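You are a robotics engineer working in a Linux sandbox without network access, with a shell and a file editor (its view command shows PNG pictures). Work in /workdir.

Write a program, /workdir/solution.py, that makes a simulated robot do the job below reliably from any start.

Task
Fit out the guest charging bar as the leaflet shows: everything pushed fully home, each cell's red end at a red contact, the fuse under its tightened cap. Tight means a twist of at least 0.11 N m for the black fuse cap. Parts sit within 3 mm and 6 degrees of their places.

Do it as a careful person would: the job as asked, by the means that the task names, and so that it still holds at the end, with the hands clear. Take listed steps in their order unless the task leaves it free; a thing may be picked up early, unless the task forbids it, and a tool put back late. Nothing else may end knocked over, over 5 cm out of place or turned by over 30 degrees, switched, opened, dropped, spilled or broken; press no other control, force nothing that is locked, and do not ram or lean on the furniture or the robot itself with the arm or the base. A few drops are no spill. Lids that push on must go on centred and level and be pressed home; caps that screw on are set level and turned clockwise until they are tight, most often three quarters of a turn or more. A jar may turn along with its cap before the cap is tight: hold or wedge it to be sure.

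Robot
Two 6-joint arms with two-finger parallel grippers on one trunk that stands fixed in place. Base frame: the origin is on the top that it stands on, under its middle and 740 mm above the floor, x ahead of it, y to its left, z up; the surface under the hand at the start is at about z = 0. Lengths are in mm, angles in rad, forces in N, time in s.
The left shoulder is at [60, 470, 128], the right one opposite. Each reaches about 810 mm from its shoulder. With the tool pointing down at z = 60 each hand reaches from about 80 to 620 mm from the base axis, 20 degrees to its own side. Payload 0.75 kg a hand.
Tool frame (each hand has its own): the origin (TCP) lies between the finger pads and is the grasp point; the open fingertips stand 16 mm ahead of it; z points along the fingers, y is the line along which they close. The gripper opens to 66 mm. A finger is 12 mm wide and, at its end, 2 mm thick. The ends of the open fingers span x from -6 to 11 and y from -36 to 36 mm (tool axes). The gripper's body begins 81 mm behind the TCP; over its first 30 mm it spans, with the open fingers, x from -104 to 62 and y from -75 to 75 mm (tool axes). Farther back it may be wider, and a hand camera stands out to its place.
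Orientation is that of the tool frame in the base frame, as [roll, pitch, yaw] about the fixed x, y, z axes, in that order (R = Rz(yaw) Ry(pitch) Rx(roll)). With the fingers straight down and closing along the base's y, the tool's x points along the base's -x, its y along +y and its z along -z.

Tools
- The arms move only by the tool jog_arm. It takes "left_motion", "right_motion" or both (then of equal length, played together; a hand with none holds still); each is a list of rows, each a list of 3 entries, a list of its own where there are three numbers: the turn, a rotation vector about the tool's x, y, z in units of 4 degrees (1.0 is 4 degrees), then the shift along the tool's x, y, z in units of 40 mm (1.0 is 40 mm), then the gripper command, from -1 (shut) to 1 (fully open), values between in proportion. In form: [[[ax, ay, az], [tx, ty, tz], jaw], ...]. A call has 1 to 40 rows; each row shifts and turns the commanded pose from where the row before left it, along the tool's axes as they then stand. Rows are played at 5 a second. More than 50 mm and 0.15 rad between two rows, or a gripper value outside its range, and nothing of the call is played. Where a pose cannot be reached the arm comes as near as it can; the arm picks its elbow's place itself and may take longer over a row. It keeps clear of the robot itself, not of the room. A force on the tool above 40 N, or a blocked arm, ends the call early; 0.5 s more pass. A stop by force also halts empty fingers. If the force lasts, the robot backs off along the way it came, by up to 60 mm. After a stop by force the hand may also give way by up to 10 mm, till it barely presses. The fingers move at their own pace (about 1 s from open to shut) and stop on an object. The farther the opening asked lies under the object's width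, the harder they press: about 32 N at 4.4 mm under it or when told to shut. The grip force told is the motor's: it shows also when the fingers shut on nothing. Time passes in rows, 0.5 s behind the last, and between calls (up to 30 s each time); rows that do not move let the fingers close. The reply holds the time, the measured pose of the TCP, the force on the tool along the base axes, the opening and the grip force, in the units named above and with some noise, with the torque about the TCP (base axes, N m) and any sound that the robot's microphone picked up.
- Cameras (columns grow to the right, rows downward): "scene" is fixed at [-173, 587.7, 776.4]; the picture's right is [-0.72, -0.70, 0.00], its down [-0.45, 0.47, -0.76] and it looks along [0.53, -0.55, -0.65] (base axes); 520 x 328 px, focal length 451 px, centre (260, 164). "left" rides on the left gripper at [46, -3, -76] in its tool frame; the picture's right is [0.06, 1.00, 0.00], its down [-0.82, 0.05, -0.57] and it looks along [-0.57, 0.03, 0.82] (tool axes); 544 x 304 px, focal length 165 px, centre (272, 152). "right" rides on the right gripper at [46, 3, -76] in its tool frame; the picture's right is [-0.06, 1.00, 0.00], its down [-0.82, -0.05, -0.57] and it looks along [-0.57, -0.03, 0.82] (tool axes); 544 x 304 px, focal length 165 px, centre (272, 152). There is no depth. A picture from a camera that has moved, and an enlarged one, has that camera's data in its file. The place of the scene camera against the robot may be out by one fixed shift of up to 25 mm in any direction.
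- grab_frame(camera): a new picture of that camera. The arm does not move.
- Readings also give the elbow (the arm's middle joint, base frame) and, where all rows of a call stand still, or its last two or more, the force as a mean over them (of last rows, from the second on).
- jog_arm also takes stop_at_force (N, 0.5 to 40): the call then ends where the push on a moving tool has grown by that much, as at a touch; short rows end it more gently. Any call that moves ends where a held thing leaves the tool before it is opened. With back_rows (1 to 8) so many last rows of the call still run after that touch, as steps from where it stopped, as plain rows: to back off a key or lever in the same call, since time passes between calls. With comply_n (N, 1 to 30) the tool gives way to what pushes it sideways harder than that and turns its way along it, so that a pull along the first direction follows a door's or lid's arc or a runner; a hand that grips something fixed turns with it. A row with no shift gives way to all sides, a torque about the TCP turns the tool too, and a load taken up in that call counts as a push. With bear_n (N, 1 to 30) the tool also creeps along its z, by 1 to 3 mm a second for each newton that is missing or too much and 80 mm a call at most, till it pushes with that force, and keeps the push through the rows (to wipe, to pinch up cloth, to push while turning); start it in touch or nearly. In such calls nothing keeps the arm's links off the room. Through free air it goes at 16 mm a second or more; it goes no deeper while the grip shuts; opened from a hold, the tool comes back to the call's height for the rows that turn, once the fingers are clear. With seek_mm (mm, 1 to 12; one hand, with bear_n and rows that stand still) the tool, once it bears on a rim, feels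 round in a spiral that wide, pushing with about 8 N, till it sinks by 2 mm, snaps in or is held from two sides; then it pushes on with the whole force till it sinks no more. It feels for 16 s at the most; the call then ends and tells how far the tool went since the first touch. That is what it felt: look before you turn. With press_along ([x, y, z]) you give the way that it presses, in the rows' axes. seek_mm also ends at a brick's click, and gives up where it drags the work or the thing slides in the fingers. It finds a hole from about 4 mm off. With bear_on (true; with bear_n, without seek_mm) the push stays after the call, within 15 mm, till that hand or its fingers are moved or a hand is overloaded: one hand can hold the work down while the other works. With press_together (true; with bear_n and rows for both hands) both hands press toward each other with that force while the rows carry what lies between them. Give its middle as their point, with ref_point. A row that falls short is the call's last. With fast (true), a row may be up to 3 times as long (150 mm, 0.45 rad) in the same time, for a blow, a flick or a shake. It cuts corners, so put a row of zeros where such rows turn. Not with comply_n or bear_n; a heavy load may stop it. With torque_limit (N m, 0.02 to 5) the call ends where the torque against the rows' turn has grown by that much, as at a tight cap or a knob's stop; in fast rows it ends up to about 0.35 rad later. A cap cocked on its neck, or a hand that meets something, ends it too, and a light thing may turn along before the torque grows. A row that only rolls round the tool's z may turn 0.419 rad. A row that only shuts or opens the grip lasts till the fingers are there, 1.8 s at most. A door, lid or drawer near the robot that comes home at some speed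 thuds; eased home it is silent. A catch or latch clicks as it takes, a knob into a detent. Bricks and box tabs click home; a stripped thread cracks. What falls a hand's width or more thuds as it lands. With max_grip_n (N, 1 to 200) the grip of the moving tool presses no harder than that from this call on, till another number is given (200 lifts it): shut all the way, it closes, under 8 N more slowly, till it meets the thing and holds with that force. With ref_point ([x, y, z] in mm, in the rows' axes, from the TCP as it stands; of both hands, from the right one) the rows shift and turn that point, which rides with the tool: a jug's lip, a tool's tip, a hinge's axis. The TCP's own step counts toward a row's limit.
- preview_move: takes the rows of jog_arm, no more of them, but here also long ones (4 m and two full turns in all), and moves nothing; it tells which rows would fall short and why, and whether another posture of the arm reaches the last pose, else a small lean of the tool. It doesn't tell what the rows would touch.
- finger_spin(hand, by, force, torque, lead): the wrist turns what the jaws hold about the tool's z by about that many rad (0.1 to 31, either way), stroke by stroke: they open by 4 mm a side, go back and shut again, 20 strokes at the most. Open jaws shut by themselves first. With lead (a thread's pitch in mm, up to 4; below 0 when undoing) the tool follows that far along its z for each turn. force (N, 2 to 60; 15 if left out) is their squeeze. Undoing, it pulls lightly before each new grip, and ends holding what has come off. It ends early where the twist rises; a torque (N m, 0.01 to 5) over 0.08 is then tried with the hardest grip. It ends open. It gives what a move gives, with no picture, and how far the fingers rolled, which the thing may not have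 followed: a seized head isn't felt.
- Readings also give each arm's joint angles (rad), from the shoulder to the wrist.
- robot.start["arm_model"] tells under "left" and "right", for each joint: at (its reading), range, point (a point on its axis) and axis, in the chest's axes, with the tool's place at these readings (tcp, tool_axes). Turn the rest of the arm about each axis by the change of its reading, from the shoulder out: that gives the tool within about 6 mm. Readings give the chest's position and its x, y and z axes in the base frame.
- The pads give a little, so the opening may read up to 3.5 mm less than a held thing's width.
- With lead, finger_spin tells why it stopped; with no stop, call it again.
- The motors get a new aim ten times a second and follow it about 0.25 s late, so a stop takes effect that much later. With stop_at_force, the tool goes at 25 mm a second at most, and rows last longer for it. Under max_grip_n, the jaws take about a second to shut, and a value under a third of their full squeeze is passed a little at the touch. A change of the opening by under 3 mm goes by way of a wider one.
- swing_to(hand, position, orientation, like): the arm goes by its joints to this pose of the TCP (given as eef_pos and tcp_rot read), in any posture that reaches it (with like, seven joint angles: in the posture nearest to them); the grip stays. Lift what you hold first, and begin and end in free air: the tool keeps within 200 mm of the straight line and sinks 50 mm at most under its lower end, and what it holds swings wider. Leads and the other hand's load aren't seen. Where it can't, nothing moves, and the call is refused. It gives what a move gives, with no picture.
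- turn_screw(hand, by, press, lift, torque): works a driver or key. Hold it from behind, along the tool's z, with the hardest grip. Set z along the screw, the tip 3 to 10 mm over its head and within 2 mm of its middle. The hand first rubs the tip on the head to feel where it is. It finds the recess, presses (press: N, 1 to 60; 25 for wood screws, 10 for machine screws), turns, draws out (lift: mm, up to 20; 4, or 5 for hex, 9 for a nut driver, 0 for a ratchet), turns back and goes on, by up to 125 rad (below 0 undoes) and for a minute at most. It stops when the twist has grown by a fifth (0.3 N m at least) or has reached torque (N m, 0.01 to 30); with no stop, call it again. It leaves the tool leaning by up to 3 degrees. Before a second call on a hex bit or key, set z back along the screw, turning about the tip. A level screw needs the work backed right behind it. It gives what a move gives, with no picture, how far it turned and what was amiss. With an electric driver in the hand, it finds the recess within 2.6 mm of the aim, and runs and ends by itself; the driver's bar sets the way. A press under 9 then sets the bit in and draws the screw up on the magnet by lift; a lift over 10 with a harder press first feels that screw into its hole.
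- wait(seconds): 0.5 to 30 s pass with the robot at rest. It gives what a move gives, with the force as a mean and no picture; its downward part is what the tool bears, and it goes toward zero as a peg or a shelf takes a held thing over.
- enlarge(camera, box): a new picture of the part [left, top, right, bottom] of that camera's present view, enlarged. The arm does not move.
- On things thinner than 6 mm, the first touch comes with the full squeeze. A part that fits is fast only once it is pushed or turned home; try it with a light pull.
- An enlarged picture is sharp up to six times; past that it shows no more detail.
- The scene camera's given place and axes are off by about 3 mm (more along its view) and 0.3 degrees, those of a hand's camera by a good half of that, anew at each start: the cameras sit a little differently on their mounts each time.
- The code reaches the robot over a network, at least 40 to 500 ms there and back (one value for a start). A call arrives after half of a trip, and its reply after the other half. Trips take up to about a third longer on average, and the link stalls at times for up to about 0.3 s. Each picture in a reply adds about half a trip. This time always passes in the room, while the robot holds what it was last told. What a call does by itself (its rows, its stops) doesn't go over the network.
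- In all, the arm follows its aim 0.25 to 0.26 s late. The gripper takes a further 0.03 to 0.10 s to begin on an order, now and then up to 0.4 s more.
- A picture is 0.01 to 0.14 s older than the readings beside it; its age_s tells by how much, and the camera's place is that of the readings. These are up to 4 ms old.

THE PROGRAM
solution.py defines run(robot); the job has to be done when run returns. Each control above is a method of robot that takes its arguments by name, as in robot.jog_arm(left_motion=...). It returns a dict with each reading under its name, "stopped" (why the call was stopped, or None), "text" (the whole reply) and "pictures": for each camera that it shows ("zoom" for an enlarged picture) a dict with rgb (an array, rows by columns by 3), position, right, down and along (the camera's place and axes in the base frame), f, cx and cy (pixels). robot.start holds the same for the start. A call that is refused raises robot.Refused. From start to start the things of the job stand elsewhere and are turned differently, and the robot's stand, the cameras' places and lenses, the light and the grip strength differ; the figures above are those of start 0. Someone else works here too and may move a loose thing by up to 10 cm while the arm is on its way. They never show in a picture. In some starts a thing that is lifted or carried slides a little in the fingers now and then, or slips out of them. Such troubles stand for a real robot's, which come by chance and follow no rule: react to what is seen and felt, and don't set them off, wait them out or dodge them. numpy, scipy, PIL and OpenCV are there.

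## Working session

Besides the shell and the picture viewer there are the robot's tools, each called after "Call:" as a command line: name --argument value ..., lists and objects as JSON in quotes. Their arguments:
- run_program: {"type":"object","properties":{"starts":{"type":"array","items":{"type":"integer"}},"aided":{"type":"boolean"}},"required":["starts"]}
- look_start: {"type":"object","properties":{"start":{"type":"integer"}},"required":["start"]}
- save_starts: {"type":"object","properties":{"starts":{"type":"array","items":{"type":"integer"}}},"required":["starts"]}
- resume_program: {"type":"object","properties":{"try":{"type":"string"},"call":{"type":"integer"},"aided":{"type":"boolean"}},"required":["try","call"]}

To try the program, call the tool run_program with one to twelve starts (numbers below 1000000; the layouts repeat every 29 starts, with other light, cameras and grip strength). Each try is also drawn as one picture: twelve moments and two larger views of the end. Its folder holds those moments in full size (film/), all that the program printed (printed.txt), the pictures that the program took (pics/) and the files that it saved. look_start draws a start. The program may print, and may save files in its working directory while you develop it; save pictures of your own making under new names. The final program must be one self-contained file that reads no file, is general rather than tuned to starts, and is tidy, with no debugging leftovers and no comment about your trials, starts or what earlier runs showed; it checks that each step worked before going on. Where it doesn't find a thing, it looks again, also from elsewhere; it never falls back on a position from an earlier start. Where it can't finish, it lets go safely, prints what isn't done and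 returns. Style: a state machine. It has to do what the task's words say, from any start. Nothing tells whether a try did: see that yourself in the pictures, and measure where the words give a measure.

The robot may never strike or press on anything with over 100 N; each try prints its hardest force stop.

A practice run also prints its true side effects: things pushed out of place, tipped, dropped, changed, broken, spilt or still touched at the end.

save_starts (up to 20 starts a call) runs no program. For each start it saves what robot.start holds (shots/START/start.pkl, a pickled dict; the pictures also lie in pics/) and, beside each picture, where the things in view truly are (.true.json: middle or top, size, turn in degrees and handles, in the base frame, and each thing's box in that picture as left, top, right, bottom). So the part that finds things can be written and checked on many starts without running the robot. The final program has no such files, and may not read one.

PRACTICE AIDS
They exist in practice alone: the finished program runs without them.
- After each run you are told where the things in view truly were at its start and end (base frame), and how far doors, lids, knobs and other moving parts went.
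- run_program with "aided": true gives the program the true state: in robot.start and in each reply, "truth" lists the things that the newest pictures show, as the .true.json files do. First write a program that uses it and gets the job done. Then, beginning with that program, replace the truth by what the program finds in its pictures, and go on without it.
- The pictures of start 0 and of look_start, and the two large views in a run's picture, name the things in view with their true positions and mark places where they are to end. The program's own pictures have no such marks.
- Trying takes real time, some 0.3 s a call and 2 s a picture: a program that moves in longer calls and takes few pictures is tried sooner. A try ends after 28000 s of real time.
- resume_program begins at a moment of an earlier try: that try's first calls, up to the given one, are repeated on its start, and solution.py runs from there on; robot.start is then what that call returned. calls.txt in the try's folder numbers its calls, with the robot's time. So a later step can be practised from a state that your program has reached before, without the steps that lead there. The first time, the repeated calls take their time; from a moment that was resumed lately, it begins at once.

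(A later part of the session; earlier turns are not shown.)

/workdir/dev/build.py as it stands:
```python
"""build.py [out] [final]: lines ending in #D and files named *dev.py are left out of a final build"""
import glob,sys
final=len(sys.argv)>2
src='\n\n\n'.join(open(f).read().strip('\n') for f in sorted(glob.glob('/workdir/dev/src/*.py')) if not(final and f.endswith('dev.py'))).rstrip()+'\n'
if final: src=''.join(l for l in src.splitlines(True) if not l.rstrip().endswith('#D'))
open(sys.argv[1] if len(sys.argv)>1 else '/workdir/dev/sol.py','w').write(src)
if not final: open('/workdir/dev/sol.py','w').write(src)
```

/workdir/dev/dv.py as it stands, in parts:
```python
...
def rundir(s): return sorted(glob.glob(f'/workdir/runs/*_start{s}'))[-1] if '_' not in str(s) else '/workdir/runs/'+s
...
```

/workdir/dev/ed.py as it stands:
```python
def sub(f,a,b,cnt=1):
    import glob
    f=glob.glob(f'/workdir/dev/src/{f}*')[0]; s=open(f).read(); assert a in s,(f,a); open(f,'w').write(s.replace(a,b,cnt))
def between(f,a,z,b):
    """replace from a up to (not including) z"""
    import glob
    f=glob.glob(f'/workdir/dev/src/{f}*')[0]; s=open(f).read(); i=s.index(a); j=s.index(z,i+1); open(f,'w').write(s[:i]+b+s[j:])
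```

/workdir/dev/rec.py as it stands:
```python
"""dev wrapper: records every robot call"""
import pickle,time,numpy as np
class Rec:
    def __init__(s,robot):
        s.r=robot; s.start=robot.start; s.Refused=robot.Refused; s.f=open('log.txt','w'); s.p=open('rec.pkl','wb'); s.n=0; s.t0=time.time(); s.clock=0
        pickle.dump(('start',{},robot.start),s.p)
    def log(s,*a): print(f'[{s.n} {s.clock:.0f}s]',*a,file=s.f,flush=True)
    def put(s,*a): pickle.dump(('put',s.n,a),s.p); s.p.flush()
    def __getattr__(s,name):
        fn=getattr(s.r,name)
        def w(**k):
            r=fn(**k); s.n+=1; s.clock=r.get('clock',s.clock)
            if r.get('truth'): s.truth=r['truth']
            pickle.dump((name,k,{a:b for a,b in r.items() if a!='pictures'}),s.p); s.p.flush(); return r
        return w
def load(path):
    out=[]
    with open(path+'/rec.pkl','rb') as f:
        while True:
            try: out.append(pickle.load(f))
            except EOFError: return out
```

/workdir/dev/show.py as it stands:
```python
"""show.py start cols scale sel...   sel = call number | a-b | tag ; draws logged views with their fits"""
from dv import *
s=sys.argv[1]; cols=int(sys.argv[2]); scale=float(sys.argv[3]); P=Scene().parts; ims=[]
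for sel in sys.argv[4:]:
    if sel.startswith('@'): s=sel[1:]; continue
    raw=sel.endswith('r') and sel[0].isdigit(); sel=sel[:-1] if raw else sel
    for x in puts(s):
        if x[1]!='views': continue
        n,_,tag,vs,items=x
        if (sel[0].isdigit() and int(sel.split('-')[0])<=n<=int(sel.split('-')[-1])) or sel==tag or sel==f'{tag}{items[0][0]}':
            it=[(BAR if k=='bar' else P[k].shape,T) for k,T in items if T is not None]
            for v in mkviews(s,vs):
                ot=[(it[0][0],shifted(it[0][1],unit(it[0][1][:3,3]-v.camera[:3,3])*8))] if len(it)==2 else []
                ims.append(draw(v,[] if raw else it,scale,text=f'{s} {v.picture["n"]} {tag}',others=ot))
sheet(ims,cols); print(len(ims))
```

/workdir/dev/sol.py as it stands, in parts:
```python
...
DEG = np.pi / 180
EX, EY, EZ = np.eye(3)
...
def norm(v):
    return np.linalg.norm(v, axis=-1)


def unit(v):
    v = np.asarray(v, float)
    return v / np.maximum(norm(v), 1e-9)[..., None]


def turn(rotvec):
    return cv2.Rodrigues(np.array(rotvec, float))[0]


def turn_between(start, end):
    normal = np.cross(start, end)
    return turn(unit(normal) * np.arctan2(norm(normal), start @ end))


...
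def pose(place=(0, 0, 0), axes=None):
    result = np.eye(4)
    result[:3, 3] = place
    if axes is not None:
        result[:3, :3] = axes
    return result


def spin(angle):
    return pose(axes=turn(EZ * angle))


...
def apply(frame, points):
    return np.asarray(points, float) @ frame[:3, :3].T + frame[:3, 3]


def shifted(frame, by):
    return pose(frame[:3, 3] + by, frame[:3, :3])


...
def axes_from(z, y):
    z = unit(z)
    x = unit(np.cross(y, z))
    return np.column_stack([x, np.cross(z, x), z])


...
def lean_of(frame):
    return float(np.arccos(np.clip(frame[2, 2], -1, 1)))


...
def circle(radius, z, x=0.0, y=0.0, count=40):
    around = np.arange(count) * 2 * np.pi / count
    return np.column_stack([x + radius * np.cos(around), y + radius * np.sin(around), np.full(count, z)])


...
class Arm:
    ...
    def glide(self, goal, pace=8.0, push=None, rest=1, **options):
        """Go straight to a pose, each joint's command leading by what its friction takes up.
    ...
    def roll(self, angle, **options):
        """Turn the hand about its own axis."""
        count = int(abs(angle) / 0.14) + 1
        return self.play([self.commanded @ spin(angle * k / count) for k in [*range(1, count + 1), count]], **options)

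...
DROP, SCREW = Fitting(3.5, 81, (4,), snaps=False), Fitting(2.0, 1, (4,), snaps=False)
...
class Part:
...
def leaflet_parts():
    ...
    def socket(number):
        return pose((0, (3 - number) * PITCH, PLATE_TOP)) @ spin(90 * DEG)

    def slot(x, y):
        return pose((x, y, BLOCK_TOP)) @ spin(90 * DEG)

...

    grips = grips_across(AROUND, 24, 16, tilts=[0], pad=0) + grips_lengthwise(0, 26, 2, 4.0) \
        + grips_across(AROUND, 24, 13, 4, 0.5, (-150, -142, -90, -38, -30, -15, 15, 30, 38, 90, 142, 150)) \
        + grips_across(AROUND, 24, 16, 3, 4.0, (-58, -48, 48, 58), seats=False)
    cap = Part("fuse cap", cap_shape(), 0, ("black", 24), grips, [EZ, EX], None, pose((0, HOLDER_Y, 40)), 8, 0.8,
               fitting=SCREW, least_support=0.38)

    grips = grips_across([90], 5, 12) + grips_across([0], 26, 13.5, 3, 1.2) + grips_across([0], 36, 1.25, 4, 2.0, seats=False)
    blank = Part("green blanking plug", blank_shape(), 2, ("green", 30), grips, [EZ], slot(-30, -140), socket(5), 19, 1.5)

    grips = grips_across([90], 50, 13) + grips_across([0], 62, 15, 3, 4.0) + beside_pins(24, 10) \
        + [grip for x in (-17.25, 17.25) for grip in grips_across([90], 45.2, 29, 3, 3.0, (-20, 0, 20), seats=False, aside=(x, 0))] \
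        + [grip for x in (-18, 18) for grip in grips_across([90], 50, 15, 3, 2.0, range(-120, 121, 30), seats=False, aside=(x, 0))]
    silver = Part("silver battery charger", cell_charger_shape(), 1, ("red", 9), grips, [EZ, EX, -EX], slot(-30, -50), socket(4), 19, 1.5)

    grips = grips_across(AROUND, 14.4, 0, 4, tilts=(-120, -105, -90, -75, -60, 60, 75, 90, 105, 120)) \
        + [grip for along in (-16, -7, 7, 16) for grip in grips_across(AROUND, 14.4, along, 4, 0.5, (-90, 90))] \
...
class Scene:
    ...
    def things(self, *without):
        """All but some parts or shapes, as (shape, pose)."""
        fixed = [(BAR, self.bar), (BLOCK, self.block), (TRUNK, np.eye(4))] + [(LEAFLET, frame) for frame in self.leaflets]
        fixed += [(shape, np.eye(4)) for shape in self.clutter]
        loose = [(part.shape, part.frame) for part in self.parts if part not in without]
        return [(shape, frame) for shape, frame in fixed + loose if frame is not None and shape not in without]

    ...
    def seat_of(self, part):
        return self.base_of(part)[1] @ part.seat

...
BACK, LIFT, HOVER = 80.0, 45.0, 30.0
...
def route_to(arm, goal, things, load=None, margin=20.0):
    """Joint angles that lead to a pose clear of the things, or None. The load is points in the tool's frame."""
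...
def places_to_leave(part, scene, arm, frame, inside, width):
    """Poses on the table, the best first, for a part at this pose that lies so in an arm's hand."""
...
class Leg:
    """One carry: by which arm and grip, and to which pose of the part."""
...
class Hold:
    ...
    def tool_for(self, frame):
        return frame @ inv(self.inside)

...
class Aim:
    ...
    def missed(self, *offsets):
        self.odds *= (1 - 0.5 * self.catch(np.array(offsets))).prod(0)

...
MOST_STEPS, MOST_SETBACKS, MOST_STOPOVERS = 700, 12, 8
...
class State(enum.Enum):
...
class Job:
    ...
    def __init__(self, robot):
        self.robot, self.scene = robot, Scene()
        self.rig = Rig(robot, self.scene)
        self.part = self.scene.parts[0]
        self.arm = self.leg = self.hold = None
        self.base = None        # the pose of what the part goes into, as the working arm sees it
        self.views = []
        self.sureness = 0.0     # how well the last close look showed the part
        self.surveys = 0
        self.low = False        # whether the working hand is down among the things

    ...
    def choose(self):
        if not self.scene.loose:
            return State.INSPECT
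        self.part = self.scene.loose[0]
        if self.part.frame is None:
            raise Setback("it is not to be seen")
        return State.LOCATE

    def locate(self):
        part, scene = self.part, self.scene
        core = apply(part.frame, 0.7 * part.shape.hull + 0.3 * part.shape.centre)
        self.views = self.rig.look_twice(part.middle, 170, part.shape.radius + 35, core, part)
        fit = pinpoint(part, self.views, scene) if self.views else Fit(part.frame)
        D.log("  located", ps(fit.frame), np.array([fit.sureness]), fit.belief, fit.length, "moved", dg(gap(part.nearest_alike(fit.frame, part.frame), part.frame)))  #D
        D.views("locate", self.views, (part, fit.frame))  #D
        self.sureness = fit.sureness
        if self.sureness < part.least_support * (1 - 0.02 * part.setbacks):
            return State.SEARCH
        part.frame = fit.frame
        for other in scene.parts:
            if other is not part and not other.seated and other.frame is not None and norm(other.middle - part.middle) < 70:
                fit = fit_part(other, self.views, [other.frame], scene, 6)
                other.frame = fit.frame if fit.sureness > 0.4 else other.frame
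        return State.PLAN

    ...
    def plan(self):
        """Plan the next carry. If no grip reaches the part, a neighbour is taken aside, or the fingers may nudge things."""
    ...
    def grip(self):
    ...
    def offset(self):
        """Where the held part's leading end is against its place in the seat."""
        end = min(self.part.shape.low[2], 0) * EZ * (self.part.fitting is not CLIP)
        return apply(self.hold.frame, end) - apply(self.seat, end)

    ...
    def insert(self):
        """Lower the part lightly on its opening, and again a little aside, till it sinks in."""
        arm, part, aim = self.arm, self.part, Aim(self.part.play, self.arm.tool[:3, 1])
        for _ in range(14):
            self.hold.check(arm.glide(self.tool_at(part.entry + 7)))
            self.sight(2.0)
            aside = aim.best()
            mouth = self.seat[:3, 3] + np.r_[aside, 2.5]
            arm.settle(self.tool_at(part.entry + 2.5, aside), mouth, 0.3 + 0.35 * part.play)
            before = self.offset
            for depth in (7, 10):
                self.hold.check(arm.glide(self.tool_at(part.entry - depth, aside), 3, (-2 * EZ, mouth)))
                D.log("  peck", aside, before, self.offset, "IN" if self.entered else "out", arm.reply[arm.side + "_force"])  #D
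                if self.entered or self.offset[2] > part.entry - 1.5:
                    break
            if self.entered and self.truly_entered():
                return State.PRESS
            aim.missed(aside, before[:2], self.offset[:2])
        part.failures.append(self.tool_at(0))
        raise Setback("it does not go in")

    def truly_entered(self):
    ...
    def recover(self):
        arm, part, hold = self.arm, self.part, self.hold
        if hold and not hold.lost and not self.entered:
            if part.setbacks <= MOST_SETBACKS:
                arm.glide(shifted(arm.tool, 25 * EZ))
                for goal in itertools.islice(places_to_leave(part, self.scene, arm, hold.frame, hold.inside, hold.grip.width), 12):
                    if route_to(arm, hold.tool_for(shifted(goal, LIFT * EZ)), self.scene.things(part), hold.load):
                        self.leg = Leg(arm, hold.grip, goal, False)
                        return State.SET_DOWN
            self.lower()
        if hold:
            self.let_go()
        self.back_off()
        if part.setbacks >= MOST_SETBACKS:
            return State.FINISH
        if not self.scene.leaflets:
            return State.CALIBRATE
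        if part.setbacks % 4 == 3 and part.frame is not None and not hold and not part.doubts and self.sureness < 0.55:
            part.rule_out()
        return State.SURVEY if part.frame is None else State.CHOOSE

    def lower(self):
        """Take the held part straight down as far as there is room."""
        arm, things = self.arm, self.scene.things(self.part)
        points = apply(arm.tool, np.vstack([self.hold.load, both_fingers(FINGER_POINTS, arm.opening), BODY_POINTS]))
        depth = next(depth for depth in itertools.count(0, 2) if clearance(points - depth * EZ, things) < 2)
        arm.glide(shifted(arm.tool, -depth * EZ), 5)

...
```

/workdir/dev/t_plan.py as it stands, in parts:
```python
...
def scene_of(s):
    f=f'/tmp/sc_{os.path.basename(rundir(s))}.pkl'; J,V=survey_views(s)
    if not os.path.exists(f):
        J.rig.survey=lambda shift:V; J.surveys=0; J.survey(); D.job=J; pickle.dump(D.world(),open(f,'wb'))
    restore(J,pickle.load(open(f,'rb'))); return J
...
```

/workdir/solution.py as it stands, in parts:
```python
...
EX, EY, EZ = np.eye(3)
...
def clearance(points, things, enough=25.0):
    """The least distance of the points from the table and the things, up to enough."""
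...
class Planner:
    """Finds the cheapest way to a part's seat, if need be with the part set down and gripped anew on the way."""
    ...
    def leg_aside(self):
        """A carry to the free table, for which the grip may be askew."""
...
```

```bash
cd /workdir/dev; cat > t_x.py <<'E'
from dv import *
import rec
L=[x for x in rec.load(rundir('035_start327')) if x[0]!='put']
for n in range(94,107):
    name,k,r=L[n]
    if name=='jog_arm': print(n,len(k['right_motion']),r['right_eef_pos'],np.array(r['right_tcp_rot'])/DEG,r['right_force'],r['right_ft_torque'],r['right_gripper_width'],r.get('heard'),(r['stopped'] or '')[:16])
print(L[99][2]['text'][:600])
E
python3 t_x.py; grep -l "fuse cap.*force on the tool" ../runs/0*/printed.txt; python3 show.py 035_start327 3 1.0 93 98 107
```

```text
94 3 [230.7, -322.9, 78.3] [178.19   0.57  90.18] [0.6, -1.5, 6.5] [-0.22, 0.24, 0.05] 22.4 None 
95 3 [230.5, -323.0, 78.1] [178.19   0.57  90.18] [-0.6, -2.8, 0.7] [0.2, -0.22, 0.01] 22.4 None 
96 3 [230.4, -323.0, 78.1] [178.19   0.57  90.18] [-1.2, -2.5, 0.5] [0.14, -0.18, 0.02] 22.4 None 
97 6 [229.7, -321.6, 73.3] [177.79   0.11  90.3 ] [-4.1, -2.2, 23.8] [-0.38, 0.23, 0.02] 22.4 None 
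99 4 [231.7, -322.8, 74.0] [178.59   0.69  90.47] [3.3, 1.9, -5.2] [-0.22, 0.45, 0.02] 22.1 None stopped in row 4
100 6 [231.7, -322.8, 74.1] [178.71   0.69  90.47] [3.7, 0.5, -5.7] [-0.22, 0.49, 0.0] 22.1 None stopped in row 3
101 15 [231.7, -322.8, 74.1] [178.82   0.8   90.47] [3.2, 1.4, -4.9] [-0.27, 0.46, -0.03] 22.1 None stopped in row 2
102 6 [231.7, -322.8, 74.2] [178.93   0.92  90.47] [3.3, 0.6, -7.4] [-0.29, 0.38, 0.02] 22.1 None stopped in row 3
103 8 [231.1, -322.3, 74.3] [177.39   2.81  93.74] [0.4, 0.0, 0.1] [-0.06, -0.05, 0.08] 22.1 None stopped in row 3
104 6 [230.7, -323.0, 96.8] [177.96   3.21  93.22] [1.3, 1.8, -9.7] [0.17, -0.31, 0.04] 22.1 None 
105 40 [122.3, -244.8, 104.5] [179.91   0.06  29.56] [1.0, -1.2, 4.1] [-0.27, 0.11, -0.03] 22.1 None 
106 2 [121.9, -243.6, 78.2] [-179.97    0.     30.19] [-0.7, 0.5, 6.3] [-0.32, 0.12, -0.04] 22.1 None 
clock: 214.2
left_eef_pos: [225.1, 486.9, 256.7]
left_tcp_rot: [3.131, -0.018, 3.131]
left_force: [0.5, -0.4, -0.3]
left_ft_torque: [0.0, 0.01, 0.0]
left_gripper_width: 66.0
left_grip_force: 0.0
left_joint angles: [-0.087, -0.621, 0.0, 2.025, -0.012, 1.756, -0.099]
left_elbow: [-66.1, 459.2, 406.9]
right_eef_pos: [231.7, -322.8, 74.0]
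right_tcp_rot: [3.117, 0.012, 1.579]
right_force: [3.3, 1.9, -5.2]
right_ft_torque: [-0.22, 0.45, 0.02]
right_gripper_width: 22.1
right_grip_force: 30.7
right_joint angles: [0.731, -0.297, 0.0, 2.424, -0.03, 1.004, 2.307]
right_elbow: [36.9, -490.2, 431.9]
right 
../runs/032_start332/printed.txt
../runs/035_start327/printed.txt
3
```

View /tmp/m.jpg

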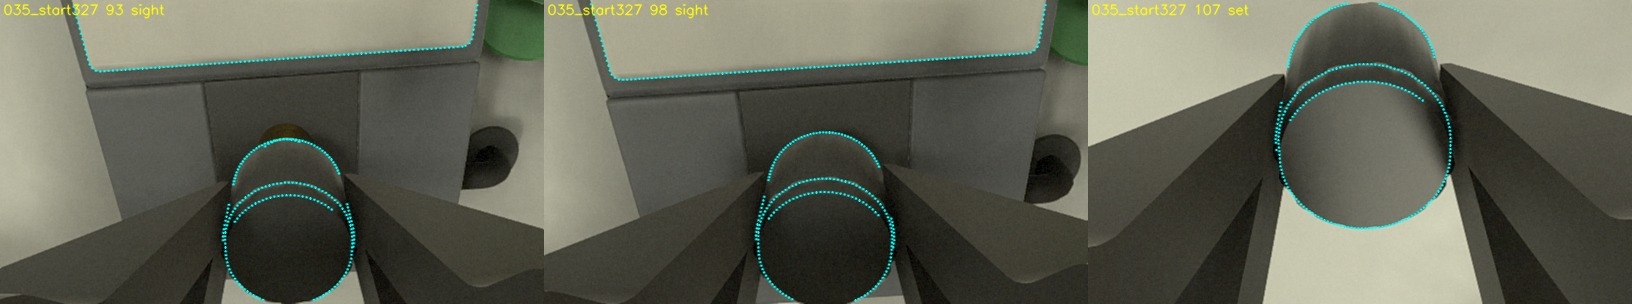

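```bash
cd /workdir/dev; python3 - <<'E'
from ed import *
sub('80','''            aim.missed(aside, before[:2], self.offset[:2])
''','''            aim.missed(aside, before[:2], self.offset[:2])
            if part.fitting is SCREW:   # a turn back frees a cap that has caught on the neck
                arm.roll(-0.12)
''')
between('80','''        if hold and not hold.lost and not self.entered:''','''            self.lower()''','''        if hold and not hold.lost and not self.entered and not arm.glide(shifted(arm.tool, 25 * EZ)):
            goals = places_to_leave(part, self.scene, arm, hold.frame, hold.inside, hold.grip.width)
            for goal in itertools.islice(goals, 12 if part.setbacks <= MOST_SETBACKS else 0):
                if route_to(arm, hold.tool_for(shifted(goal, LIFT * EZ)), self.scene.things(part), hold.load):
                    self.leg = Leg(arm, hold.grip, goal, False)
                    return State.SET_DOWN
''')
sub('60','''("green", 30), grips, [EZ], slot(-30, -140), socket(5), 19, 1.5)''','''("green", 30), grips, [unit((0, 18.5, 16.6)), EZ], slot(-30, -140),
                 socket(5), 19, 1.5)''')
sub('80','''        self.sureness = 0.0     # how well the last close look showed the part''','''        self.support = 0.0      # how well the last close look showed the part's edges''')
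sub('80','''        self.sureness = fit.sureness
        if self.sureness <''','''        self.support = fit.support
        if fit.sureness <''')
sub('80','self.sureness <','self.support <',9)
sub('80','''        if self.part.frame is None:
''','''        if self.part.frame is None:
            self.part.ruled_out = self.part.ruled_out[2:]
''')
E
python3 build.py
cat > t_stable.py <<'E'
"""every stable pose of every part on the free table: does the planner get it to its seat?"""
from t_plan import *
from scipy.spatial import ConvexHull, Delaunay
def com(shape):
    hs=[ConvexHull(s.points) for s in shape.solids]; v=np.array([h.volume for h in hs]); return (v[:,None]*[(s.points.min(0)+s.points.max(0))/2 for s in shape.solids]).sum(0)/v.sum()
def stable(p):
    P=p.shape.points; H=ConvexHull(P); c=com(p.shape); ups=[]
    for e in np.unique(H.equations.round(3),axis=0):
        n=-unit(e[:3]); h=lambda u:(c-P)@u
        ring=[unit(n+0.12*d) for d in circle(1,0,count=12)@axes_from(n,unit((.3,.5,.8))).T]
        if all(h(u).max()>h(n).max()-0.08 for u in ring):
            if p.folds==0: n=np.array([norm(n[:2]),0,n[2]])
            if not any(n@u>0.96 or p.folds==2 and (n*(-1,-1,1))@u>0.96 or np.abs(n[:2])@np.abs(u[:2])+n[2]*u[2]>0.96 and p.folds==2 for u in ups): ups.append(n)
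    return ups
s=sys.argv[1]; J=scene_of(s); sc=J.scene; rng=np.random.default_rng(int(sys.argv[2])); sel=sys.argv[3:] 
for p in sc.parts: p.frame=None
for p in sc.parts:
    for up in stable(p) if (not sel or any(x in p.name for x in sel)) and p is not sc.parts[4] else []:
        F=spin(rng.uniform(0,6.28))@pose(axes=turn_between(up,EZ) if up[2]>-0.999 else turn(EX*np.pi))@pose(-p.shape.centre)
        spot=np.array([sc.bar[0,3]-112,rng.choice([-1,1])*rng.uniform(80,250),0]); p.frame=shifted(F,spot-apply(F,p.shape.points)[:,2].min()*EZ)
        p.stopovers=p.setbacks=0; line=f'{p.name} up {up.round(2)}:'; J.part=p; t=time.time()
        for hop in range(5):
            try: J.plan()
            except Setback: line+=' NOPLAN'; break
            L=J.leg; line+=f' w{L.grip.width:.0f}t{L.grip.tilt/DEG:.0f}>{"seat" if L.seats else round(lean_of(L.goal)/DEG)}'; p.frame=shifted(L.goal,(1,1,0)); p.stopovers+=1
            if L.seats: break
        print(line,'' if 'seat' in line else '<<<<<< FAIL',f'{time.time()-t:.0f}s',flush=True)
    p.frame,p.seated=sc.seat_of(p),True
E
time (python3 t_stable.py 035_start319 1 > /tmp/a.txt 2>&1 &  python3 t_stable.py 035_start329 2 > /tmp/b.txt 2>&1; wait); paste -d'|' /tmp/a.txt <(sed 's/.*\]://' /tmp/b.txt)
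```

```text
fuse up [1. 0. 0.]: w6t90>90 w6t-50>seat  1s| w6t-90>90 w6t-50>seat  1s
fuse up [0. 0. 1.]: w6t10>seat  0s| w6t-0>seat  0s
fuse up [ 0.  0. -1.]: NOPLAN <<<<<< FAIL 1s| NOPLAN <<<<<< FAIL 1s
fuse cap up [1. 0. 0.]: w24t90>90 w24t-38>0 w24t-0>seat  1s| w24t90>90 w24t-38>0 w24t-0>seat  1s
fuse cap up [0. 0. 1.]: w24t-0>0 w24t-0>seat  0s| w24t-0>seat  0s
fuse cap up [ 0.  0. -1.]: w24t142>90 w24t90>90 w24t-38>0 w24t-0>seat  2s| w24t142>90 w24t-38>0 w24t-0>seat  1s
green blanking plug up [ 0.95  0.   -0.32]: w5t-70>109 w5t80>109 w5t-70>109 w5t-50>seat  1s| w5t-70>109 w5t80>109 w5t80>109 w5t-50>seat  1s
green blanking plug up [0.93 0.07 0.36]: w5t-50>seat  0s| w5t-40>seat  0s
green blanking plug up [0.85 0.35 0.39]: w5t60>0 w5t-0>seat  0s| w5t50>seat  0s
green blanking plug up [0.68 0.58 0.45]: w26t-30>seat  0s| w5t50>seat  0s
green blanking plug up [0.44 0.72 0.53]: w5t-30>seat  0s| w26t-20>seat  0s
green blanking plug up [0.06 0.76 0.65]: w26t50>48 w5t-0>seat  0s| w26t-20>seat  0s
green blanking plug up [ 0.06  0.72 -0.69]: w36t100>48 w26t-20>seat  0s| w36t130>134 w36t100>48 w26t-20>seat  1s
green blanking plug up [ 0.  0. -1.]: w36t-130>130 w36t100>48 w26t-20>seat  1s| w36t-130>129 w36t100>48 w26t-20>seat  1s
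green blanking plug up [-0.86 -0.36 -0.35]: w6t-72>111 w5t-70>70 w5t-40>seat  1s| w5t80>80 w5t50>seat  0s
silver battery charger up [ 1. -0. -0.]: w50t90>90 w50t-30>seat  0s| w50t50>seat  0s
silver battery charger up [0.71 0.   0.7 ]: w50t20>seat  0s| w50t-10>seat  0s
silver battery charger up [0. 1. 0.]: w62t-50>seat  0s| w62t60>seat  0s
silver battery charger up [ 0.    0.75 -0.66]: w62t-130>130 w24t-180>99 w24t-180>99 w62t-40>seat  1s| w24t-180>90 w62t60>seat  1s
silver battery charger up [0.   0.65 0.76]: w45t-0>0 w50t-0>seat  0s| w50t10>seat  0s
silver battery charger up [-0. -0. -1.]: w50t-130>90 w50t90>90 w50t-30>seat  1s| w50t-120>90 w50t-30>seat  0s
silver battery charger up [ 0.   -0.65  0.76]: w45t-20>0 w50t-0>seat  0s| w62t20>seat  0s
silver battery charger up [ 0.   -0.75 -0.66]: w24t-180>90 w24t-180>90 w62t-30>seat  1s| w24t-180>90 w62t-50>seat  1s
silver battery charger up [ 0.   -0.85  0.53]: w45t-0>0 w50t-0>seat  0s| w62t-30>seat  0s
silver battery charger up [ 0. -1. -0.]: w62t-30>0 w50t-0>seat  0s| w62t-40>seat  0s
silver battery charger up [-0.71 -0.    0.7 ]: w50t-30>seat  0s| w50t20>seat  0s
silver battery charger up [-1.  0.  0.]: w50t90>90 w50t-30>seat  0s| w50t90>90 w50t-30>seat  0s
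purple cell up [1. 0. 0.]: w14t90>seat  0s| w14t90>seat  0s
purple cell up [0. 0. 1.]: w14t60>seat  0s| w14t60>seat  0s
purple cell up [ 0.  0. -1.]: w14t-120>seat  0s| w14t-120>90 w14t90>seat  1s
red travel adaptor up [ 1.  0. -0.]: w36t-30>seat  0s| w36t90>90 w36t-30>seat  0s
red travel adaptor up [ 0.  1. -0.]: w38t-40>seat  0s| w38t-40>seat  0s
red travel adaptor up [0.   0.85 0.53]: w38t20>seat  0s| w38t40>seat  0s
red travel adaptor up [ 0.    0.85 -0.53]: w38t110>90 w38t-40>seat  0s| w38t110>90 w38t-40>seat  0s
red travel adaptor up [-0. -0. -1.]: w38t-130>129 w38t-120>90 w38t-40>seat  1s| w38t-130>90 w38t-40>seat  0s
red travel adaptor up [-0.85  0.   -0.53]: w36t110>90 w36t-30>seat  0s| w36t-110>90 w36t-30>seat  0s
black USB charger up [ 1. -0. -0.]: w26t50>seat  0s| w26t-40>seat  0s
black USB charger up [0.85 0.53 0.  ]: w26t-80>90 w26t-30>seat  0s| w26t80>90 w26t-30>seat  0s
black USB charger up [ 0.  1. -0.]: w38t-40>seat  0s| w38t-60>seat  0s
black USB charger up [-0.    0.53 -0.85]: w38t-130>90 w38t90>90 w38t-40>seat  1s| w38t130>90 w38t-40>seat  0s
black USB charger up [ 0.  0. -1.]: w38t-130>90 w38t90>90 w38t-40>seat  1s| w38t-130>90 w38t-50>seat  0s
white USB charger up [ 1. -0. -0.]: w26t90>90 w26t-40>seat  0s| w26t100>90 w26t-40>seat  0s
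white USB charger up [0.85 0.53 0.  ]: w26t90>90 w26t-40>seat  0s| w26t-90>90 w26t-40>seat  0s
white USB charger up [ 0.  1. -0.]: w38t90>90 w38t-40>seat  0s| w38t-50>seat  0s
white USB charger up [-0.    0.53 -0.85]: w38t-130>90 w38t-60>seat  0s| w38t-120>90 w38t-50>seat  0s
white USB charger up [ 0.  0. -1.]: w38t-130>90 w38t-60>seat  0s| w38t-130>90 w38t-50>seat  0s
blue flat-pin charger up [ 1. -0. -0.]: w28t50>seat  0s| w28t90>90 w28t50>seat  0s
blue flat-pin charger up [ 0.  1. -0.]: w28t90>90 w28t50>seat  0s| w28t50>seat  0s
blue flat-pin charger up [-0.  0.  1.]: w28t10>seat  0s| w28t10>seat  0s
blue flat-pin charger up [-0. -0. -1.]: w28t-130>90 w28t90>90 w28t50>seat  1s| w28t-130>129 w28t110>90 w28t50>seat  1s
teal mini fan up [0.97 0.   0.24]: w12t80>76 w12t-60>76 w12t40>seat  0s| w12t-60>seat  0s
teal mini fan up [ 0.08 -0.   -1.  ]: w20t-100>90 w42t50>seat  1s| w20t-130>129 w20t-110>90 w20t60>seat  1s
teal mini fan up [ 0.  1. -0.]: w20t-50>seat  0s| w20t-90>90 w20t60>seat  0s
teal mini fan up [-0. -0.  1.]: w12t10>seat  0s| w12t20>seat  0s
yellow night light up [ 0.99 -0.    0.12]: w28t70>seat  0s| w12t-80>83 w12t90>83 w28t50>seat  1s
yellow night light up [0.92 0.38 0.09]: w28t60>seat  0s| w28t60>seat  0s
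yellow night light up [0.76 0.65 0.1 ]: w28t80>75 w28t40>seat  1s| w28t60>seat  0s
yellow night light up [0.52 0.84 0.13]: w20t-80>75 w20t60>seat  1s| w28t50>seat  0s
yellow night light up [0.23 0.96 0.16]: w28t50>seat  0s| w20t80>75 w28t40>seat  0s
yellow night light up [ 0.11  0.01 -0.99]: w12t-130>130 NOPLAN <<<<<< FAIL 2s| w20t-110>75 w20t60>seat  0s
yellow night light up [0. 0. 1.]: w28t20>seat  0s| w28t20>seat  0s
real	0m48.328s
user	1m24.606s
sys	0m0.184s
```

```bash
cd /workdir/dev; python3 build.py /workdir/solution.py; echo "035_start320 153" > resume.txt
cat > t_mc2.py <<'E'
"""typical resting poses at random free places of the table: does any grip take the part aside?"""
from t_plan import *
import collections
UPS={'fuse cap':[EZ,EX],'green':[(0,.744,.668),(0,.743,-.669)],'silver':[(0,.65,.76),(.71,0,.7),-EZ],'purple':[EX],'red':[EX,EY,(0,.85,.53)],'black':[EY,EX],'blue':[EX,EY],'teal':[EY],'yellow':[(0,.967,.25)]}
s=sys.argv[1]; J=scene_of(s); sc=J.scene; rng=np.random.default_rng(int(sys.argv[2]))
for p in sc.parts: p.frame=None
for p in sc.parts:
    for up in next((v for k,v in UPS.items() if p.name.startswith(k)),[]) if p is not sc.parts[4] else []:
        up=unit(np.array(up,float)); n=0; bad=[]
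        while n<30:
            F=spin(rng.uniform(0,6.28))@pose(axes=turn_between(up,EZ) if up[2]>-0.999 else turn(EX*np.pi))@pose(-p.shape.centre)
            spot=apply(sc.bar,(rng.uniform(-100,300),rng.uniform(-380,330),0)); p.frame=shifted(F,spot-apply(F,p.shape.points)[:,2].min()*EZ)
            if clearance(np.vstack([apply(p.frame,p.shape.points),p.middle])+5*EZ,sc.things(p))<3: continue
            n+=1
            if Planner(p,sc,J.rig.arms).leg_aside(): continue
            bad.append(f"({spot[0]-sc.bar[0,3]:.0f},{spot[1]-sc.bar[1,3]:.0f})"+('n' if Planner(p,sc,J.rig.arms,3.0).leg_aside() else 'NONE'))
        print(p.name,up.round(2),*bad,flush=True)
    p.frame,p.seated=sc.seat_of(p),True
E
time (timeout 500 python3 t_mc2.py 035_start319 1 > /tmp/a.txt 2>&1 &  timeout 500 python3 t_mc2.py 035_start329 2 > /tmp/b.txt 2>&1; wait); paste -d'|' /tmp/a.txt <(sed 's/.*\]//' /tmp/b.txt)
```

```text
fuse cap [0. 0. 1.]|
fuse cap [1. 0. 0.]|
green blanking plug [0.   0.74 0.67]|
green blanking plug [ 0.    0.74 -0.67] (-94,-352)NONE|
silver battery charger [0.   0.65 0.76]|
silver battery charger [0.71 0.   0.7 ]|
silver battery charger [-0. -0. -1.] (52,-352)n|
purple cell [1. 0. 0.]|
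red travel adaptor [1. 0. 0.]|
red travel adaptor [0. 1. 0.]|
red travel adaptor [0.   0.85 0.53]|
black USB charger [0. 1. 0.]|
black USB charger [1. 0. 0.]|
blue flat-pin charger [1. 0. 0.]|
blue flat-pin charger [0. 1. 0.]|
teal mini fan [0. 1. 0.]|
yellow night light [0.   0.97 0.25]|
real	1m50.845s
user	3m25.930s
sys	0m0.146s
```

Call:
resume_program --try "035_start320" --call 153

```text
start 320: the program ran to its end; ended at 1037 s after 384 calls; force stops 0; side effects: none; picture: runs/036_start320/film.png
truly, at the start (base frame, mm): ceramic fuse middle [378.0, -195.0, 20.0], turned 90.0 degrees; white usb charger middle [314.0, 283.0, 13.0], turned 179.0 degrees; black usb charger middle [295.0, 153.0, 28.0], turned -90.0 degrees; red travel adaptor middle [348.0, 50.0, 29.0], turned 90.0 degrees; silver battery charger middle [348.0, -40.0, 34.0], turned 90.0 degrees; green blanking plug middle [428.0, -289.0, 19.0], turned -39.0 degrees; yellow night light middle [416.0, 165.0, 45.0], turned 90.0 degrees; teal mini fan middle [416.0, 85.0, 55.0], turned 90.0 degrees; blue flat-pin charger middle [416.0, 5.0, 31.0], turned 90.0 degrees; purple cell middle [389.0, -135.0, 35.0], turned -90.0 degrees; purple cell middle [429.0, -152.0, 35.0], turned -90.0 degrees; black fuse cap middle [489.0, -297.0, 13.0], turned 14.0 degrees; plug block middle [378.0, 10.0, 18.0], turned -90.0 degrees; charging bar leaflet middle [578.0, -19.0, 133.0], turned -89.0 degrees; thumb screw middle [312.0, 363.0, 19.0], turned 90.0 degrees; thumb screw middle [268.0, 363.0, 19.0], turned 90.0 degrees
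truly, at the end (base frame, mm): ceramic fuse middle [230.0, -222.0, 45.0], turned -60.0 degrees; white usb charger middle [230.0, 194.0, 51.0], turned 90.0 degrees; black usb charger middle [230.0, 106.0, 51.0], turned 90.0 degrees; red travel adaptor middle [230.0, 18.0, 45.0], turned -90.0 degrees; silver battery charger middle [230.0, -70.0, 50.0], turned 90.0 degrees; green blanking plug middle [230.0, -158.0, 40.0], turned 90.0 degrees; yellow night light middle [230.0, 194.0, 101.0], turned 91.0 degrees; teal mini fan middle [230.0, 105.0, 111.0], turned 90.0 degrees; blue flat-pin charger middle [230.0, 19.0, 75.0], turned 90.0 degrees; purple cell middle [217.0, -70.0, 73.0], turned 90.0 degrees; purple cell middle [242.0, -70.0, 73.0], turned 90.0 degrees; black fuse cap middle [230.0, -222.0, 53.0], turned 47.0 degrees; circuit board middle [266.0, 409.0, 24.0], turned -90.0 degrees; yellow fuse middle [316.0, 409.0, 23.0], turned -90.0 degrees; blue disc middle [240.0, -420.0, 16.0], turned -70.0 degrees; thumb screw middle [268.0, 363.0, 19.0], turned 90.0 degrees
purple cell, grip: the fingers did not close on it as planned
The bar is fitted out.
```

```bash
cd /workdir/dev; awk '/== LOCATE yellow/{f=1} f' ../runs/035_start326/log.txt | grep "leg \|SETBACK\|peck\|STOPPED\|HEARD\|offset\|press\|eased\|straight\|check yel" | cut -c1-150 | tail -16; for s in 321 322 323 325 327 328 329 343 346; do grep "check yel\|check teal" ../runs/035_start$s/log.txt | tail -2 | cut -d' ' -f4- | tr '\n' ' '; echo; done; for r in 035_start322 035_start346 036_start320; do echo "## $r"; awk '/== LOCATE purple/{f=1} /== LOCATE red/{f=0} f' ../runs/$r/log.txt | grep "located\|searched\|leg \|SETBACK\|opening" | sed 's/ moved.*//' | cut -c1-150; done
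```

```text
[422 841s] leg right w 59 tilt -48.01 tool [ 349.6 -139.9 24.6 -174.6 -2. -179.2] goal [ 188.5 -160.1 8.2 -81. 0.8 119.3] False
[443 883s] leg right w 20 tilt 60.00 tool [ 175.4 -166.6 19.7 179.5 -15.6 30.1] goal [281.5 95.6 80. 0. 0. -89.6] True
[457 918s] offset [-2.9 2.03 43.09] [-0.4 -2. 0.6]
[459 921s] offset [-3.01 1.54 15.57] [-0. -0.2 0.6]
[461 925s] peck [0. 0.] [-0.3 0. 11.49] [ 1.5 -0.11 6.17] IN [-0.5, 5.4, 8.1]
[462 925s] offset [2. 0.31 6.37] [-0.1 0.4 0.1]
[463 928s] HEARD snap
[463 928s] press 8 [0.86 0.05 1.93] [-0.2 0.5 0.3] [0.2, -12.1, 7.8]
[464 930s] press 13 [ 0.88 -0.49 0.51] [-0.3 0.4 0.3] [2.3, 17.1, 13.8]
[465 931s] eased [ 0.88 -0.39 0.51] [1.1, -15.4, 4.7]
[468 935s] check yellow night light [ 0.7 0. 0.8 -0.2 2.3 0.4] 0.69 155.76 1.00 of 2.00
[470 938s] check yellow night light [ 1.4 -0.1 0.5 0.1 3.5 -0. ] 0.72 115.67 1.00 of 2.00
teal mini fan [ 1.6 0. -0.7 -0.4 1.4 -1. ] 0.64 212.45 0.70 of 2.00 yellow night light [ 0.2 -0.4 -0.4 0.4 -0.3 0.4] 0.76 136.72 1.00 of 2.00 
teal mini fan [ 0.6 0.4 -0.7 -0.3 0.2 0.1] 0.66 215.13 0.76 of 2.00 yellow night light [ 0.4 -0. -0.9 0.2 -0.1 0.2] 0.80 136.47 1.00 of 2.00 
teal mini fan [ 0.8 -1.2 -1. 0.6 0.1 0.8] 0.65 205.86 0.82 of 2.00 yellow night light [ 0. -0.2 0.5 0.2 -0.2 0.6] 0.80 134.69 1.00 of 2.00 
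teal mini fan [ 0.6 0.4 -0.4 -0.2 0.6 1.2] 0.62 202.66 0.83 of 2.00 yellow night light [ 0.3 0.1 -0.9 0.2 -0.8 0.8] 0.73 134.22 1.00 of 2.00 
teal mini fan [ 0.7 -0.4 -0.7 -0.2 0.4 0.9] 0.62 211.71 0.80 of 2.00 yellow night light [ 0. -0.3 0.3 0.7 0.1 -0.8] 0.77 132.85 1.00 of 2.00 
teal mini fan [ 0.8 0.5 -0.4 -0.5 0.9 0.4] 0.63 211.50 0.80 of 2.00 yellow night light [-0.1 0.2 0.4 -0. -0.2 0.4] 0.74 134.75 1.00 of 2.00 
teal mini fan [ 0.4 0.7 -0.3 -0.8 0.4 -1.2] 0.63 202.30 0.78 of 2.00 yellow night light [ 0.5 -0.1 -0.7 0.4 0.3 -0.3] 0.74 137.05 1.00 of 2.00 
teal mini fan [ 1.3 -0.9 -0.9 0.7 0.8 0.7] 0.66 210.54 0.79 of 2.00 yellow night light [ 0.7 -1.2 0. 2.8 1.1 -1.8] 0.77 135.15 1.00 of 2.00 
teal mini fan [ 0.7 -0. -1.1 -0.1 0.2 0.2] 0.67 211.65 0.76 of 2.00 yellow night light [ 0.2 -0.2 -0.9 0.3 -0.2 0. ] 0.75 134.26 1.00 of 2.00 
## 035_start322
[202 432s] located [ 447.3 -105.2 33.6 90. 14.4 -179.7] [0.6] 1.00 256.18
[202 432s] leg right w 14.40 tilt 90.00 tool [ 447.4 -102.4 45.6 179.4 0. -89.7] goal [ 246.9 -21.2 73.2 90. 15. -179.8] True
[214 451s] opening 13.60 of 14.40 miss [0.17 0.57 2.68] 8.60
[215 452s] opening 13.00 of 14.40 miss [-0.04 0.86 2.45] 32.90
[234 479s] located [ 408.6 -119.7 33.9 3.9 -19. -9.8] [0.] 1.00 0.00
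[238 485s] searched [410.9 -26.3 30. 90. -33.1 -2.3] 0.52 1.00
[238 485s] SETBACK it was not where it had been
[242 491s] located [411.4 -26.3 30.1 90. 18. -2.2] [0.58] 1.00 290.20
[242 491s] leg right w 14.40 tilt 75.00 tool [ 411.8 -32.1 40.9 -176.9 -15. 87. ] goal [ 221.9 -21.3 73.2 90. 15. -179.8] True
[251 512s] opening 13.80 of 14.40 miss [ 0.08 0.17 -0.59] 5.90
[252 513s] opening 13.00 of 14.40 miss [ 0.08 0.27 -0.59] 32.30
## 035_start346
[269 515s] located [441.7 -87.3 53.7 111.9 -29.7 -70.6] [0.] 1.00 0.00
[273 520s] searched [443.6 -5.3 31.3 90. -0.1 0.8] 0.69 1.00
[273 520s] SETBACK it was not where it had been
[277 526s] located [443.5 -5.6 30.9 90. 25.5 1. ] [0.59] 1.00 309.99
[277 526s] leg right w 14.40 tilt 75.00 tool [442.7 -11.3 41.7 175.3 -15. 92.2] goal [293. -20.7 73.2 90. 30. 179.9] True
[289 551s] opening 13.80 of 14.40 miss [-0.16 0.9 0.21] 5.90
[290 552s] opening 13.10 of 14.40 miss [0.04 0.8 0.01] 33.00
[310 582s] located [477.7 -86.2 36.3 90. -13. 179.7] [0.57] 1.00 315.98
[310 582s] leg right w 14.40 tilt 90.00 tool [ 474.2 -83.4 47.7 -163. -0. -90.3] goal [268. -20.6 73.2 90. -30. 179.9] True
[320 598s] opening 13.60 of 14.40 miss [ 0.35 -1.27 -3.59] 8.90
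[321 599s] opening 13.10 of 14.40 miss [ 0.25 -1.36 -3.99] 32.60
## 036_start320
[90 521s] located [ 427.8 -151.7 35.2 91.3 -20.7 -0.2] [0.49] 1.00 281.99
[90 521s] leg right w 14.40 tilt 90.00 tool [ 426.7 -170.7 46.7 174.3 -1.2 90.3] goal [ 117. -170. 7.2 90. -15. -90. ] False
[100 542s] opening 13.70 of 14.40 miss [0.4 0.19 0.08] 5.30
[101 543s] opening 12.90 of 14.40 miss [ 0.6 -0.1 -0.11] 31.50
[113 568s] located [ 119.3 -172.7 7.2 90. 5.4 -89.8] [0.57] 1.00 291.02
[113 568s] leg right w 14.40 tilt 90.00 tool [ 116.5 -173.8 19.1 -174.6 0. 0.2] goal [ 241.8 -71.3 73.2 90. 0. -179.7] True
[123 590s] opening 21.30 of 14.40 miss [-0.41 3.81 -0.89] 5.70
[124 592s] SETBACK the fingers did not close on it as planned
[129 599s] located [ 116.9 -178.3 7.2 90. 14.4 -90.6] [0.54] 1.00 288.75
[129 599s] leg right w 14.40 tilt -90.00 tool [ 119.7 -178.2 19.2 -179.4 -0. 179.4] goal [ 241.8 -71.3 73.2 90. 15. -179.7] True
[137 618s] opening 13.70 of 14.40 miss [-0.11 -0.19 0.56] 8.50
[138 620s] opening 12.90 of 14.40 miss [-0.11 -0.19 0.56] 33.30
[160 653s] located [ 389.1 -135.6 36.3 90. 31.8 0.3] [0.52] 1.00 277.34
[160 653s] leg right w 14.40 tilt 90.00 tool [ 389.5 -138.3 48.3 -178.2 -0. 90.3] goal [ 216.8 -71.4 73.2 90. 30. -179.7] True
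[169 667s] opening 13.70 of 14.40 miss [ 0.02 -0.36 0.35] 6.40
[170 668s] opening 12.90 of 14.40 miss [ 0.12 -0.26 0.25] 30.90
```

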